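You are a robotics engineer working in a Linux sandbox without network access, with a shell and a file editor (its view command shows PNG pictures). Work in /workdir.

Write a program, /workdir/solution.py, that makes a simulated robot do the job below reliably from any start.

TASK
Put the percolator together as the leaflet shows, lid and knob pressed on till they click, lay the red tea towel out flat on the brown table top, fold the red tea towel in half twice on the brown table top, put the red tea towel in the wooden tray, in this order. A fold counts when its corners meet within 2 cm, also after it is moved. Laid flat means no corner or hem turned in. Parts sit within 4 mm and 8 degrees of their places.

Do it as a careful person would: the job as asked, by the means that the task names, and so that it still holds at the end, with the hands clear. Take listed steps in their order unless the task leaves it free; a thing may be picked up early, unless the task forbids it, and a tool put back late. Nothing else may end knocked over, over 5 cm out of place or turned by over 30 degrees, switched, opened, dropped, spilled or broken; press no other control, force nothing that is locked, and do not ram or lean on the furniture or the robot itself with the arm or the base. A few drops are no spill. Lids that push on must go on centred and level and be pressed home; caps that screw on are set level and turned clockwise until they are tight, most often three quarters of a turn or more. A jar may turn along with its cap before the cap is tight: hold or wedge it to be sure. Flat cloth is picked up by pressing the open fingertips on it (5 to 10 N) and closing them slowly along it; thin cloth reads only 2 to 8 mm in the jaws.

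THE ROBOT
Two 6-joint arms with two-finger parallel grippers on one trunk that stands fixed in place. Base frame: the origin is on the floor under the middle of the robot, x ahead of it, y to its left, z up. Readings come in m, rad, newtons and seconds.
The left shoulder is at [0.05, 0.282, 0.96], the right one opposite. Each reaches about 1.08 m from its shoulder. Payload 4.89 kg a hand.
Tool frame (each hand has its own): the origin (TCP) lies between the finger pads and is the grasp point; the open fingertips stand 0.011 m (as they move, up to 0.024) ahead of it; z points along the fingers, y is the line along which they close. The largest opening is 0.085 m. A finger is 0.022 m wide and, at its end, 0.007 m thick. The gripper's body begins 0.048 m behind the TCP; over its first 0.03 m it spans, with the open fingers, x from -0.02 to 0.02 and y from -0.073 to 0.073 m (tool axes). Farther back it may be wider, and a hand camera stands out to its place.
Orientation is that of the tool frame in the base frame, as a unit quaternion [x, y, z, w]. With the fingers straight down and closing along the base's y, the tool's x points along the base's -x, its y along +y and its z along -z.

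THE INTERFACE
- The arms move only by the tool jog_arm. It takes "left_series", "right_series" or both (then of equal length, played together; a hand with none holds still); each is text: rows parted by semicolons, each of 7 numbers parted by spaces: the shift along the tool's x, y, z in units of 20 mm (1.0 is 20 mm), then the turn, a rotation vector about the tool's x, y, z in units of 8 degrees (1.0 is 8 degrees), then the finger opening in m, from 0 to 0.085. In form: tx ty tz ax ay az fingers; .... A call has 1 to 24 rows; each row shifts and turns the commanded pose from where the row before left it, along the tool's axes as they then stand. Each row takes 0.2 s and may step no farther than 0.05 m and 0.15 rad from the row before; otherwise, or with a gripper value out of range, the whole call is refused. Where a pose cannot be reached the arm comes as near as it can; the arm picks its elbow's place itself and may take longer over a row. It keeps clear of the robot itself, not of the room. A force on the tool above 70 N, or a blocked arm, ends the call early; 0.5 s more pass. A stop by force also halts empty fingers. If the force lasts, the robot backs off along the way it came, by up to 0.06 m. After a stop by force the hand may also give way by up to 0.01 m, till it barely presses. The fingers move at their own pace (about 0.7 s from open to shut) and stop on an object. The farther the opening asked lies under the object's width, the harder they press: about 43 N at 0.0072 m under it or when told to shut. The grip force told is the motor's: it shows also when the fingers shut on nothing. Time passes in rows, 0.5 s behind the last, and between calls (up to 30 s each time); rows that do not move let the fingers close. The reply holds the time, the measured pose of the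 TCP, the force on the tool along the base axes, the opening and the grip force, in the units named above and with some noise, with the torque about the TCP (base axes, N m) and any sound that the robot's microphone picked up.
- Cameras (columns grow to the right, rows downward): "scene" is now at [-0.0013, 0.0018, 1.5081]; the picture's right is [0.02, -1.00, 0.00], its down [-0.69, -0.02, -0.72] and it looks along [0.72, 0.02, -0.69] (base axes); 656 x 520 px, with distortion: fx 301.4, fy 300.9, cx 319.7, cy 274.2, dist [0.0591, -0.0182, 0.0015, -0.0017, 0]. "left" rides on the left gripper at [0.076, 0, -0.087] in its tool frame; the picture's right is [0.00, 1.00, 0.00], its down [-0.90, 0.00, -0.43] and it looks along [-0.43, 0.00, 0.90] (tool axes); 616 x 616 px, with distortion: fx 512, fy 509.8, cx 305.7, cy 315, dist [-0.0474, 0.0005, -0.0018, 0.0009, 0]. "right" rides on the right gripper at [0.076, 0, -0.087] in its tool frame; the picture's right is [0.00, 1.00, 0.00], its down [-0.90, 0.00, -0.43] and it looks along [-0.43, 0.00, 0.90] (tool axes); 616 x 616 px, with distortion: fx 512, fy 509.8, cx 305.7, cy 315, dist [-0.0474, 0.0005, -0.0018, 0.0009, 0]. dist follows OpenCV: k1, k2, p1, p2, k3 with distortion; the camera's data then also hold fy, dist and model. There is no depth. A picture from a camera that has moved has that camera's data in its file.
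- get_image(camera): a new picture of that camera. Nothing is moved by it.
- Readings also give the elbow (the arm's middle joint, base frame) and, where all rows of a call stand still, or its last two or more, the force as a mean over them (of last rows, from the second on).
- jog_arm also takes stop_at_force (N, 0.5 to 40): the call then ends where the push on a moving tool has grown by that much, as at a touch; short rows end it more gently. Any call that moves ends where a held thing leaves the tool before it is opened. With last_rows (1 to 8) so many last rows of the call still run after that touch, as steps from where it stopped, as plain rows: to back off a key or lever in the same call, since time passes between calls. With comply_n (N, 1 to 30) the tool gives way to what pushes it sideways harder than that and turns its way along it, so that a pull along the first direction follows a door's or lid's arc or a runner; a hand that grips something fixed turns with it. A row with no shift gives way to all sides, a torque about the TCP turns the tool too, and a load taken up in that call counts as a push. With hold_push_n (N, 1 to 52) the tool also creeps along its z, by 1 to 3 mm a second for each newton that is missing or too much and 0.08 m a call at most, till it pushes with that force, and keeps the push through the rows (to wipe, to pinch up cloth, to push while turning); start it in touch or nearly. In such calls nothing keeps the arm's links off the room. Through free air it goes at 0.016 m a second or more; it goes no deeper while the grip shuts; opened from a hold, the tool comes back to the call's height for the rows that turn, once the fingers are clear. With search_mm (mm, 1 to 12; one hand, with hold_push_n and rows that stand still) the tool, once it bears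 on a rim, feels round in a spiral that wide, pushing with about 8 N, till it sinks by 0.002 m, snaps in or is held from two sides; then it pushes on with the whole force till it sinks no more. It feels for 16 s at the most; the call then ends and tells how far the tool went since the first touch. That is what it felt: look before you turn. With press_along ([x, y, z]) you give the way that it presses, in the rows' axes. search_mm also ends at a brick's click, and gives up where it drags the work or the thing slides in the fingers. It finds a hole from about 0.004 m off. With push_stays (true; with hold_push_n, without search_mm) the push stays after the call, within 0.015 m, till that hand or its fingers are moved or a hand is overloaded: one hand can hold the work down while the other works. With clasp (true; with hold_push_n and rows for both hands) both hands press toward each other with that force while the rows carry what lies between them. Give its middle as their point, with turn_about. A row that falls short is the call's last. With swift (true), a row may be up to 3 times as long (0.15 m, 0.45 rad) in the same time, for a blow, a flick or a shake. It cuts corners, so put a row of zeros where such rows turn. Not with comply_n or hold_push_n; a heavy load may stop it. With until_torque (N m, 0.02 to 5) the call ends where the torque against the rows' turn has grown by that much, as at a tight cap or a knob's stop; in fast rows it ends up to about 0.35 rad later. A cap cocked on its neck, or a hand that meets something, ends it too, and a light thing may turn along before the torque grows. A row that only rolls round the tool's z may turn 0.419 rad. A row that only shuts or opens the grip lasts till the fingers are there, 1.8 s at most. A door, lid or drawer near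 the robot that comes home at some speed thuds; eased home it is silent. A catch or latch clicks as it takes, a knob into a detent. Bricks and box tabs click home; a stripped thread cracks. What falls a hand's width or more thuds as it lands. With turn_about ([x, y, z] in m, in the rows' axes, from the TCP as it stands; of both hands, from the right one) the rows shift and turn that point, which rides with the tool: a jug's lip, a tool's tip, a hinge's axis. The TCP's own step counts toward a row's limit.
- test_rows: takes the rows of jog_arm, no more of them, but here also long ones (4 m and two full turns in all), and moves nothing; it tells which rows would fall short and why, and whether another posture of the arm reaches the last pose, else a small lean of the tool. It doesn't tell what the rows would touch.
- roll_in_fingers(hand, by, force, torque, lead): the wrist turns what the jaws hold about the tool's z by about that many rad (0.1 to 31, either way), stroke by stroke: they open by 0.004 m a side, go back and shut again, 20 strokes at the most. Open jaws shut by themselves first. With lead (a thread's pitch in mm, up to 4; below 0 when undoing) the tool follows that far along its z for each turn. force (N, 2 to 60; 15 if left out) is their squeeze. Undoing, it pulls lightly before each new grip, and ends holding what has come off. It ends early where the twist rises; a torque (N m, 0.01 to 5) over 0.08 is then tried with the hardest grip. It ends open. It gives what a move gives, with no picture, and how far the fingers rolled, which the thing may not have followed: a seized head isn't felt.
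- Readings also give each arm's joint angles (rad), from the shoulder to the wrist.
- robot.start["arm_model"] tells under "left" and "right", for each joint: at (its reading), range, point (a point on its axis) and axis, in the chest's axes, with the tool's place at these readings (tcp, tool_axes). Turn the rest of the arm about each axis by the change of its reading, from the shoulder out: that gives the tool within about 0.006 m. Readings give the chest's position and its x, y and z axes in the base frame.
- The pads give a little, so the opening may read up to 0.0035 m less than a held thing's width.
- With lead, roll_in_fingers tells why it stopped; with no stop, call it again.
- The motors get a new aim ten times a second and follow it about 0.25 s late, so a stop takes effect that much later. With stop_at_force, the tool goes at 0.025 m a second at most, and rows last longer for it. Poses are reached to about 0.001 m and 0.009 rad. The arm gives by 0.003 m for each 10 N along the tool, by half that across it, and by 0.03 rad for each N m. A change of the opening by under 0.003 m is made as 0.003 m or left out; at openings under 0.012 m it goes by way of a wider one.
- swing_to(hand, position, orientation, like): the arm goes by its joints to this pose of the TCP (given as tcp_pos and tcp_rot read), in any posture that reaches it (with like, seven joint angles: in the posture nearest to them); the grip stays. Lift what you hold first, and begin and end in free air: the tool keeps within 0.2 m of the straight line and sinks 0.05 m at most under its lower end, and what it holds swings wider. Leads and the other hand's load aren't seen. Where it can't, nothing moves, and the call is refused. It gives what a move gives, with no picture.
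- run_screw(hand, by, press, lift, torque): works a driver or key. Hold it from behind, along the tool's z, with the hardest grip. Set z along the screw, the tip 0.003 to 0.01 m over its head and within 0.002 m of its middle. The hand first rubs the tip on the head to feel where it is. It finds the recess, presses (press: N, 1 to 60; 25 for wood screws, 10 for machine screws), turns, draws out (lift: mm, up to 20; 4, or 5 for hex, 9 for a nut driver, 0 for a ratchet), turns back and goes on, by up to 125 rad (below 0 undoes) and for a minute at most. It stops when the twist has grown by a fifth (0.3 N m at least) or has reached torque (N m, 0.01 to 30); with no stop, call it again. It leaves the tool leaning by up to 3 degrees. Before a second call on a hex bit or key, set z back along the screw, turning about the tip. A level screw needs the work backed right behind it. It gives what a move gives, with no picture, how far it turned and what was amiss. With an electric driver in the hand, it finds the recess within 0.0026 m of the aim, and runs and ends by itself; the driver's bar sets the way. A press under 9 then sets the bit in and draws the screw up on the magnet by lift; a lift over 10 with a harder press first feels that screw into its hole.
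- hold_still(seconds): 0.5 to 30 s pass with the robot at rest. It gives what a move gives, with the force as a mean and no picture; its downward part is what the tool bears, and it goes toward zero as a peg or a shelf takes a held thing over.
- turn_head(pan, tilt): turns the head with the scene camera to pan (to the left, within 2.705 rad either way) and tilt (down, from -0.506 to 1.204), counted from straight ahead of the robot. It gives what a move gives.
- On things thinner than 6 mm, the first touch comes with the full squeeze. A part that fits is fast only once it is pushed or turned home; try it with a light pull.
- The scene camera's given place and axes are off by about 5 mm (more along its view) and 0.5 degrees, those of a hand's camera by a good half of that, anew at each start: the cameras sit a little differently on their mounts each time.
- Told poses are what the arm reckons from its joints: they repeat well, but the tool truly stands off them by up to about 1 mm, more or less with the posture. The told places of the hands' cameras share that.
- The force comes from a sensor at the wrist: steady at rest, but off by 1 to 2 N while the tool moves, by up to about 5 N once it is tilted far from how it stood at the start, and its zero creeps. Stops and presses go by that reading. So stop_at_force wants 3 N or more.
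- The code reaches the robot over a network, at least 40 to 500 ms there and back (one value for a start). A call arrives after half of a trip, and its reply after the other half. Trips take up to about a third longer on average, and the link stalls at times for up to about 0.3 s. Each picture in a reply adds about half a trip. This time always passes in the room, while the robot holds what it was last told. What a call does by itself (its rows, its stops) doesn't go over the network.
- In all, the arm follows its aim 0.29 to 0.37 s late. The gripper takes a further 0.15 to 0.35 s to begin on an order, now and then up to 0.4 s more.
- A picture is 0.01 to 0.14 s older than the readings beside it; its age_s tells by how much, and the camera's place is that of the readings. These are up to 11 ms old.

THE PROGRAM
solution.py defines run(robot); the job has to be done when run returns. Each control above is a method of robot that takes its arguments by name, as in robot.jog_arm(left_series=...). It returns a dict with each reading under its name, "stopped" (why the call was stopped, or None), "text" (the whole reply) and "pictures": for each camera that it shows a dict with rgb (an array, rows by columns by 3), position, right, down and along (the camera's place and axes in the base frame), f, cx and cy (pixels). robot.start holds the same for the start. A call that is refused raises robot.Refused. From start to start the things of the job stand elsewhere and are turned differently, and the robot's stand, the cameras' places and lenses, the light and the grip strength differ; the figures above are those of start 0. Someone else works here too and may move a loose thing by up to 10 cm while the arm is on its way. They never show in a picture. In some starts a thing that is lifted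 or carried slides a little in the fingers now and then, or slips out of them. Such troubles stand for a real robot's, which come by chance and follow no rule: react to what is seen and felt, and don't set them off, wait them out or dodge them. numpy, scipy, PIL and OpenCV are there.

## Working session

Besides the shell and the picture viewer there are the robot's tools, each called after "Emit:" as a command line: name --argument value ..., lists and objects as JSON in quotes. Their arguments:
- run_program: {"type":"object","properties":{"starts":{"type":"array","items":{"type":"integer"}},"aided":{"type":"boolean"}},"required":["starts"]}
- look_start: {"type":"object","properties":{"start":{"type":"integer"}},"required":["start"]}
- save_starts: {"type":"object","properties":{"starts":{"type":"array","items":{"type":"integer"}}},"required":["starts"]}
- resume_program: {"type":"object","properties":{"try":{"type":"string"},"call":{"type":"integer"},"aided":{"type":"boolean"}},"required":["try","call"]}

Start 0 reads:
time: 0.0
left_tcp_pos: [0.5593, 0.2471, 1.1256]
left_tcp_rot: [-0.002, 1.0, -0.002, 0.0]
left_contact_force: [0.0, 0.0, 0.0]
left_moment: [0.0, 0.0, 0.0]
left_width: 0.0851
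left_gripper_force: 0.1
left_joint angles: [0.075, 0.045, 0.0, 1.567, 1.614, 1.567, 0.079]
left_elbow: [0.0789, 0.4118, 1.3849]
right_tcp_pos: [0.5432, -0.3018, 1.0962]
right_tcp_rot: [-0.001, 1.0, 0.0, 0.001]
right_contact_force: [0.0, 0.0, 0.0]
right_moment: [0.0, 0.0, 0.0]
right_width: 0.0851
right_gripper_force: 0.1
right_joint angles: [-0.033, -0.024, 0.0, 1.714, 1.691, 1.571, -0.033]
right_elbow: [0.0501, -0.4131, 1.3851]
chest position: [0.0001, -0.0, 0.9601]
chest axes: [[1.0, 0.0, 0.0], [0.0, 1.0, 0.0], [0.0, 0.0, 1.0]]
head pan, tilt: [0.023, 0.766]
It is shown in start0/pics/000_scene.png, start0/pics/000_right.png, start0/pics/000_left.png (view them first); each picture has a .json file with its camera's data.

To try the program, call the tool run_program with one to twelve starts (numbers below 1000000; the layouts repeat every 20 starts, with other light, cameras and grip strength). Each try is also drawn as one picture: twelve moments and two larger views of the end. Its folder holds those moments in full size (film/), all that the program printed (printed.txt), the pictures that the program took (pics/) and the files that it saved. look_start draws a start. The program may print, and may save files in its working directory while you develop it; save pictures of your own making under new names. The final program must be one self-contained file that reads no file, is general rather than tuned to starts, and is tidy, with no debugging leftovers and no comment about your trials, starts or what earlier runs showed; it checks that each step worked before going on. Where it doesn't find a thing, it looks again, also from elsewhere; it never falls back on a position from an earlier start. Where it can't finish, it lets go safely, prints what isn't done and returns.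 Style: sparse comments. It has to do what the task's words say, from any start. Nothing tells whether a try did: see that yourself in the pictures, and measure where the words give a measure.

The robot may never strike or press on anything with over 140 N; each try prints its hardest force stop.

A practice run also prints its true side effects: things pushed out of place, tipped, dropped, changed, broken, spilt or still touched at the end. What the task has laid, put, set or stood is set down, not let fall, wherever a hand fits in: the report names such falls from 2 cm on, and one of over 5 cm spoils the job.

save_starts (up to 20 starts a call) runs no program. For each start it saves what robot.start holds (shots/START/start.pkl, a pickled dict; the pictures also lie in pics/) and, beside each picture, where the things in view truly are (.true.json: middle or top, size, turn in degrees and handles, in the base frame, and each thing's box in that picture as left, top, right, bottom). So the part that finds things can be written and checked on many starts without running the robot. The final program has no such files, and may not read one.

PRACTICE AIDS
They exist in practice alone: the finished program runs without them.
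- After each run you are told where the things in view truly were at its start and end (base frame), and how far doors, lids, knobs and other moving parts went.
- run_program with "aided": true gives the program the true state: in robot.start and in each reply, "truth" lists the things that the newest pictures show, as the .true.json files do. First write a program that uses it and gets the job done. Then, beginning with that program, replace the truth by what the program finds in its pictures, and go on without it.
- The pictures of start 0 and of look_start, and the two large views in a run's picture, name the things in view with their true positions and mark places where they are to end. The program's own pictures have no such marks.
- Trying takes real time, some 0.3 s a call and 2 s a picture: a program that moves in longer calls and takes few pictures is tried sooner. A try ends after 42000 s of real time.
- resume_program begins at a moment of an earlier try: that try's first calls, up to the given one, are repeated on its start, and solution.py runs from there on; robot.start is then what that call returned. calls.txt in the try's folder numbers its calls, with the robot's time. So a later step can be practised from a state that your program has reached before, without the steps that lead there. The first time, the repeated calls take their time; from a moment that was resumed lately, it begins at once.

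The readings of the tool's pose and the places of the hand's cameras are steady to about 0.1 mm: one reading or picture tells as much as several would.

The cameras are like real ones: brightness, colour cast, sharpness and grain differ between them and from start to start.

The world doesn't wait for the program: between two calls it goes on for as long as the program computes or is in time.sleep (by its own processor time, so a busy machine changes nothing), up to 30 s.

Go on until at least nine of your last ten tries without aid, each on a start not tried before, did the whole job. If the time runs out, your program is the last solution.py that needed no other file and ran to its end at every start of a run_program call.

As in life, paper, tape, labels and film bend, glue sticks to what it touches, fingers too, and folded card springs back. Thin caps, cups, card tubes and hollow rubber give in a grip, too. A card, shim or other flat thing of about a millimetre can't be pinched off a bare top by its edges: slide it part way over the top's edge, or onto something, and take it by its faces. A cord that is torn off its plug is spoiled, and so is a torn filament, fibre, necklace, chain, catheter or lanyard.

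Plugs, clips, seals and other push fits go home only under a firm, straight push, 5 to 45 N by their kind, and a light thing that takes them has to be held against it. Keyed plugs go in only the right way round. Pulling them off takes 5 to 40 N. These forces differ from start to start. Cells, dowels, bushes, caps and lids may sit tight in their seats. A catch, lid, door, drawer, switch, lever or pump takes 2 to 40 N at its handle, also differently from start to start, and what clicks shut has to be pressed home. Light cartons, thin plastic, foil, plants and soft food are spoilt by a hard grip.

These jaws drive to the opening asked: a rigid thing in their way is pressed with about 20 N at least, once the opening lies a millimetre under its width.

```bash
cd /workdir; ls -laR . | head -60; nproc; free -g; python3 -c "import cv2, scipy, numpy; print(cv2.__version__, scipy.__version__, numpy.__version__)"; for f in start0/pics/*.json; do echo $f; cat $f; echo; done
```

```text
.:
total 16
drwxr-xr-x  4 agent agent 4096 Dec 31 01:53 .
drwxr-xr-x 22 root  root  4096 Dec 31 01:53 ..
drwxr-xr-x  2 agent agent 4096 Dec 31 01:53 pics
drwxr-xr-x  3 agent agent 4096 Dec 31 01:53 start0

./pics:
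total 8
drwxr-xr-x 2 agent agent 4096 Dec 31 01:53 .
drwxr-xr-x 4 agent agent 4096 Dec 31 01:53 ..

./start0:
total 12
drwxr-xr-x 3 agent agent 4096 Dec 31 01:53 .
drwxr-xr-x 4 agent agent 4096 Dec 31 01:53 ..
drwxr-xr-x 2 agent agent 4096 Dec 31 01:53 pics

./start0/pics:
total 1328
drwxr-xr-x 2 agent agent   4096 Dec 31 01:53 .
drwxr-xr-x 3 agent agent   4096 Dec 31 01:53 ..
-rw-r--r-- 1 agent agent    271 Jan  1  1970 000_left.json
-rw-r--r-- 1 agent agent 424591 Jan  1  1970 000_left.png
-rw-r--r-- 1 agent agent    276 Jan  1  1970 000_right.json
-rw-r--r-- 1 agent agent 457402 Jan  1  1970 000_right.png
-rw-r--r-- 1 agent agent    278 Jan  1  1970 000_scene.json
-rw-r--r-- 1 agent agent 451199 Jan  1  1970 000_scene.png
2
               total        used        free      shared  buff/cache   available
Mem:               3           0           3           0           0           3
Swap:              0           0           0
4.12.0 1.16.1 2.3.5
start0/pics/000_left.json
{"position": [0.4838, 0.2467, 1.2119], "right": [-0.0059, 1.0, -0.0027], "down": [0.9028, 0.0065, 0.43], "along": [0.43, 0.0002, -0.9028], "f": 512.0, "cx": 305.7, "cy": 315.0, "fy": 509.8, "dist": [-0.0474, 0.0005, -0.0018, 0.0009, 0], "model": "radial", "age_s": 0.032}
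start0/pics/000_right.json
{"position": [0.4663, -0.3016, 1.1832], "right": [-0.0038, 1.0, -0.0002], "down": [0.9023, 0.0035, 0.4311], "along": [0.4311, 0.0015, -0.9023], "f": 512.0, "cx": 305.7, "cy": 315.0, "fy": 509.8, "dist": [-0.0474, 0.0005, -0.0018, 0.0009, 0], "model": "radial", "age_s": 0.025}
start0/pics/000_scene.json
{"position": [-0.0013, 0.0018, 1.5081], "right": [0.0223, -0.9998, 0.0], "down": [-0.6934, -0.0155, -0.7204], "along": [0.7202, 0.0161, -0.6936], "f": 301.4, "cx": 319.7, "cy": 274.2, "fy": 300.9, "dist": [0.0591, -0.0182, 0.0015, -0.0017, 0], "model": "radial", "age_s": 0.033}
```

View /workdir/start0/pics/000_scene.png

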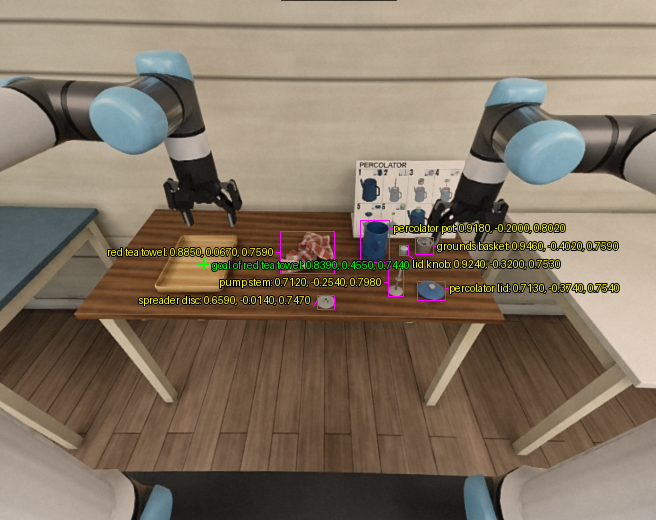

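View /workdir/start0/pics/000_left.png

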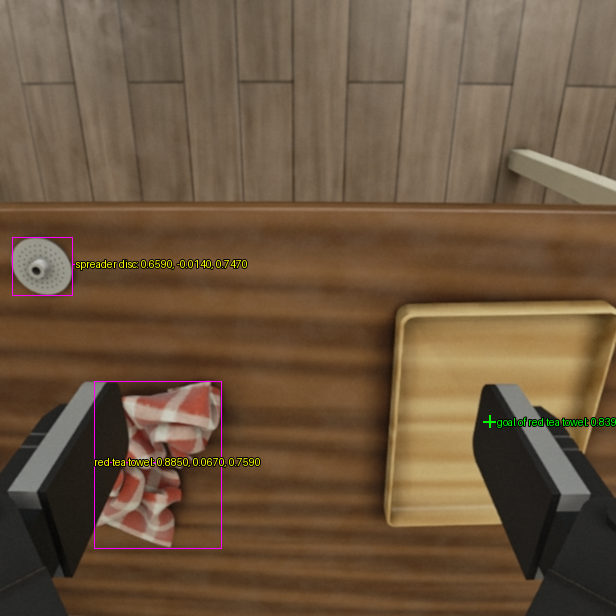

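View /workdir/start0/pics/000_right.png

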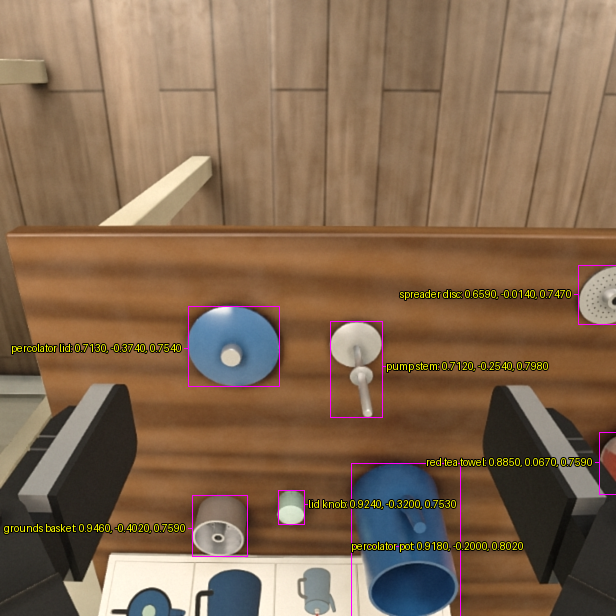

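Emit:
save_starts --starts '[0,1,2,3,4,5,6,7,8,9,10,11,12,13,14,15,16,17,18,19]'

```text
shots/0: start.pkl, pics/000_scene.true.json, pics/000_right.true.json, pics/000_left.true.json
shots/1: start.pkl, pics/000_scene.true.json, pics/000_right.true.json, pics/000_left.true.json
shots/2: start.pkl, pics/000_scene.true.json, pics/000_right.true.json, pics/000_left.true.json
shots/3: start.pkl, pics/000_scene.true.json, pics/000_right.true.json, pics/000_left.true.json
shots/4: start.pkl, pics/000_scene.true.json, pics/000_right.true.json, pics/000_left.true.json
shots/5: start.pkl, pics/000_scene.true.json, pics/000_right.true.json, pics/000_left.true.json
shots/6: start.pkl, pics/000_scene.true.json, pics/000_right.true.json, pics/000_left.true.json
shots/7: start.pkl, pics/000_scene.true.json, pics/000_right.true.json, pics/000_left.true.json
shots/8: start.pkl, pics/000_scene.true.json, pics/000_right.true.json, pics/000_left.true.json
shots/9: start.pkl, pics/000_scene.true.json, pics/000_right.true.json, pics/000_left.true.json
shots/10: start.pkl, pics/000_scene.true.json, pics/000_right.true.json, pics/000_left.true.json
shots/11: start.pkl, pics/000_scene.true.json, pics/000_right.true.json, pics/000_left.true.json
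shots/12: start.pkl, pics/000_scene.true.json, pics/000_right.true.json, pics/000_left.true.json
shots/13: start.pkl, pics/000_scene.true.json, pics/000_right.true.json, pics/000_left.true.json
shots/14: start.pkl, pics/000_scene.true.json, pics/000_right.true.json, pics/000_left.true.json
shots/15: start.pkl, pics/000_scene.true.json, pics/000_right.true.json, pics/000_left.true.json
shots/16: start.pkl, pics/000_scene.true.json, pics/000_right.true.json, pics/000_left.true.json
shots/17: start.pkl, pics/000_scene.true.json, pics/000_right.true.json, pics/000_left.true.json
shots/18: start.pkl, pics/000_scene.true.json, pics/000_right.true.json, pics/000_left.true.json
shots/19: start.pkl, pics/000_scene.true.json, pics/000_right.true.json, pics/000_left.true.json
```

```bash
cd /workdir; ls shots/0 shots/0/pics; cat shots/0/pics/000_scene.true.json; echo; python3 -c "
import pickle
d=pickle.load(open('shots/0/start.pkl','rb'))
for k,v in d.items():
    if k=='pictures':
        for c,p in v.items(): print(c,{a:(b if a!='rgb' else b.shape) for a,b in p.items()})
    else: print(k,':',v)
"
```

```text
shots/0:
pics
start.pkl

shots/0/pics:
000_left.json
000_left.png
000_left.true.json
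000_right.json
000_right.png
000_right.true.json
000_scene.json
000_scene.png
000_scene.true.json
{"time_s": 0.0, "things": [{"name": "percolator pot", "centre": [0.918, -0.2, 0.802], "size": [0.17, 0.1, 0.125], "yaw": 0.0, "tilt": 0, "foot_top_z": [0.74, 0.865], "box": [360, 220, 389, 262]}, {"name": "pump stem", "centre": [0.712, -0.254, 0.798], "size": [0.05, 0.05, 0.116], "yaw": -54.0, "tilt": 0, "foot_top_z": [0.74, 0.856], "box": [388, 266, 403, 296]}, {"name": "grounds basket", "centre": [0.946, -0.402, 0.759], "size": [0.058, 0.057, 0.038], "yaw": -149.0, "tilt": 0, "foot_top_z": [0.74, 0.778], "box": [415, 237, 433, 254]}, {"name": "spreader disc", "centre": [0.659, -0.014, 0.747], "size": [0.06, 0.057, 0.014], "yaw": -9.0, "tilt": 0, "foot_top_z": [0.74, 0.754], "box": [317, 295, 334, 309]}, {"name": "percolator lid", "centre": [0.713, -0.374, 0.754], "size": [0.089, 0.089, 0.029], "yaw": 22.0, "tilt": 0, "foot_top_z": [0.74, 0.769], "box": [417, 281, 445, 300]}, {"name": "lid knob", "centre": [0.924, -0.32, 0.753], "size": [0.03, 0.03, 0.026], "yaw": 26.0, "tilt": 0, "foot_top_z": [0.74, 0.766], "box": [399, 245, 408, 255]}, {"name": "red tea towel", "centre": [0.885, 0.067, 0.759], "corners": [[0.786, 0.147, 0.753], [0.799, 0.057, 0.765], [1.004, -0.024, 0.763], [1.059, 0.069, 0.741]], "top_z": 0.803, "own_corners": [[0.805, 0.096, 0.741], [0.902, 0.114, 0.743], [1.059, 0.069, 0.741], [0.885, -0.024, 0.741]], "lies_open": 0.28, "box": [280, 231, 334, 273]}, {"name": "brown table top", "top": [0.91, 0.1, 0.74], "size": [1.34, 0.6], "yaw": -90.0}, {"name": "wooden tray inside", "top": [0.839, 0.455, 0.744], "size": [0.204, 0.274], "yaw": -89.0}]}
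stopped : None
text : time: 0.0
left_tcp_pos: [0.5593, 0.2471, 1.1256]
left_tcp_rot: [-0.002, 1.0, -0.002, 0.0]
left_contact_force: [0.0, 0.0, 0.0]
left_moment: [0.0, 0.0, 0.0]
left_width: 0.0851
left_gripper_force: 0.1
left_joint angles: [0.075, 0.045, 0.0, 1.567, 1.614, 1.567, 0.079]
left_elbow: [0.0789, 0.4118, 1.3849]
right_tcp_pos: [0.5432, -0.3018, 1.0962]
right_tcp_rot: [-0.001, 1.0, 0.0, 0.001]
right_contact_force: [0.0, 0.0, 0.0]
right_moment: [0.0, 0.0, 0.0]
right_width: 0.0851
right_gripper_force: 0.1
right_joint angles: [-0.033, -0.024, 0.0, 1.714, 1.691, 1.571, -0.033]
right_elbow: [0.0501, -0.4131, 1.3851]
chest position: [0.0001, -0.0, 0.9601]
chest axes: [[1.0, 0.0, 0.0], [0.0, 1.0, 0.0], [0.0, 0.0, 1.0]]
head pan, tilt: [0.023, 0.766]
time : 0.0
left_tcp_pos : [0.5593, 0.2471, 1.1256]
left_tcp_rot : [-0.002, 1.0, -0.002, 0.0]
left_contact_force : [0.0, 0.0, 0.0]
left_moment : [0.0, 0.0, 0.0]
left_width : 0.0851
left_gripper_force : 0.1
left_joint angles : [0.075, 0.045, 0.0, 1.567, 1.614, 1.567, 0.079]
left_elbow : [0.0789, 0.4118, 1.3849]
right_tcp_pos : [0.5432, -0.3018, 1.0962]
right_tcp_rot : [-0.001, 1.0, 0.0, 0.001]
right_contact_force : [0.0, 0.0, 0.0]
right_moment : [0.0, 0.0, 0.0]
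right_width : 0.0851
right_gripper_force : 0.1
right_joint angles : [-0.033, -0.024, 0.0, 1.714, 1.691, 1.571, -0.033]
right_elbow : [0.0501, -0.4131, 1.3851]
chest position : [0.0001, -0.0, 0.9601]
chest axes : [[1.0, 0.0, 0.0], [0.0, 1.0, 0.0], [0.0, 0.0, 1.0]]
head pan, tilt : [0.023, 0.766]
scene {'position': array([-1.3000e-03,  1.8000e-03,  1.5081e+00]), 'right': array([ 0.0223, -0.9998,  0.    ]), 'down': array([-0.6934, -0.0155, -0.7204]), 'along': array([ 0.7202,  0.0161, -0.6936]), 'f': 301.4, 'cx': 319.7, 'cy': 274.2, 'fy': 300.9, 'dist': array([ 0.0591, -0.0182,  0.0015, -0.0017,  0.    ]), 'model': 'radial', 'age_s': 0.033, 'rgb': (520, 656, 3)}
right {'position': array([ 0.4663, -0.3016,  1.1832]), 'right': array([-3.8e-03,  1.0e+00, -2.0e-04]), 'down': array([0.9023, 0.0035, 0.4311]), 'along': array([ 0.4311,  0.0015, -0.9023]), 'f': 512.0, 'cx': 305.7, 'cy': 315.0, 'fy': 509.8, 'dist': array([-0.0474,  0.0005, -0.0018,  0.0009,  0.    ]), 'model': 'radial', 'age_s': 0.025, 'rgb': (616, 616, 3)}
left {'position': array([0.4838, 0.2467, 1.2119]), 'right': array([-0.0059,  1.    , -0.0027]), 'down': array([0.9028, 0.0065, 0.43  ]), 'along': array([ 4.300e-01,  2.000e-04, -9.028e-01]), 'f': 512.0, 'cx': 305.7, 'cy': 315.0, 'fy': 509.8, 'dist': array([-0.0474,  0.0005, -0.0018,  0.0009,  0.    ]), 'model': 'radial', 'age_s': 0.032, 'rgb': (616, 616, 3)}
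arm_model : {'left': {'at': [0.07557, 0.04608, 0.0, 1.56818, 1.61391, 1.56765, 0.07889], 'range': [[-2.96706, 2.96706], [-1.65806, 1.95477], [0.0, 0.0], [0.03491, 2.86234], [-1.15192, 4.76475], [-2.96706, 2.96706], [-3.05433, 3.05433]], 'point': [[0.06, 0.42, 0.0], [0.0496, 0.2824, 0.0], [0.0496, 0.2824, 0.0], [0.079, 0.4115, 0.4246], [0.4695, 0.382, 0.4075], [0.4599, 0.2554, 0.4075], [0.5596, 0.2475, 0.3075]], 'axis': [[0.0, 0.0, -1.0], [0.0754, 0.9972, 0.0], [0.0, 0.0, 0.0], [0.0754, 0.9972, 0.0], [-0.0754, -0.9972, 0.0], [0.9972, -0.0754, -0.0004], [0.0006, 0.003, 1.0]], 'slides': [False, False, False, False, False, False, False], 'tcp': [0.5595, 0.2471, 0.1655], 'tool_axes': [[-1.0, -0.0034, 0.0006], [-0.0034, 1.0, -0.003], [-0.0006, -0.003, -1.0]]}, 'right': {'at': [-0.03246, -0.02409, 0.0, 1.71409, 1.69105, 1.57115, -0.03386], 'range': [[-2.96706, 2.96706], [-1.65806, 1.95477], [0.0, 0.0], [0.03491, 2.86234], [-1.15192, 4.76475], [-2.96706, 2.96706], [-3.05433, 3.05433]], 'point': [[0.06, -0.42, 0.0], [0.0645, -0.2821, 0.0], [0.0645, -0.2821, 0.0], [0.05, -0.4127, 0.4249], [0.439, -0.4253, 0.3782], [0.4432, -0.2984, 0.3782], [0.5432, -0.3017, 0.2783]], 'axis': [[0.0, 0.0, 1.0], [0.0325, 0.9995, 0.0], [0.0, 0.0, 0.0], [0.0325, 0.9995, 0.0], [-0.0325, -0.9995, 0.0], [-0.9995, 0.0325, -0.0009], [0.0009, -0.0004, -1.0]], 'slides': [False, False, False, False, False, False, False], 'tcp': [0.5433, -0.3017, 0.1363], 'tool_axes': [[-1.0, -0.0013, -0.0009], [-0.0013, 1.0, -0.0004], [0.0009, -0.0004, -1.0]]}}
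```

```bash
cd /workdir; mkdir -p v; cat > mont.py <<'E'
import sys,cv2,numpy as np
def mont(files,cols,out,scale=1.0,crop=None,labels=None):
    ims=[]
    for i,f in enumerate(files):
        im=cv2.imread(f) if isinstance(f,str) else f
        if crop: im=im[crop[1]:crop[3],crop[0]:crop[2]]
        im=cv2.resize(im,None,fx=scale,fy=scale,interpolation=cv2.INTER_CUBIC if scale>1 else cv2.INTER_AREA)
        im=im.copy()
        lab=labels[i] if labels else (f[-28:] if isinstance(f,str) else str(i))
        cv2.putText(im,lab,(3,14),0,0.45,(0,0,0),3);cv2.putText(im,lab,(3,14),0,0.45,(0,255,255),1)
        ims.append(im)
    h=max(i.shape[0] for i in ims);w=max(i.shape[1] for i in ims)
    rows=(len(ims)+cols-1)//cols
    M=np.zeros((rows*h,cols*w,3),np.uint8)
    for i,im in enumerate(ims):
        M[i//cols*h:i//cols*h+im.shape[0],i%cols*w:i%cols*w+im.shape[1]]=im
    cv2.imwrite(out,M)
if __name__=='__main__':
    mont(sys.argv[4:],int(sys.argv[2]),sys.argv[1],float(sys.argv[3]))
E
python3 -c "
from mont import *
mont([f'shots/{i}/pics/000_scene.png' for i in range(10)],3,'v/a.png',1.0,(0,60,656,400))
mont([f'shots/{i}/pics/000_scene.png' for i in range(10,20)],3,'v/b.png',1.0,(0,60,656,400))
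"
```

```text
(no output)
```

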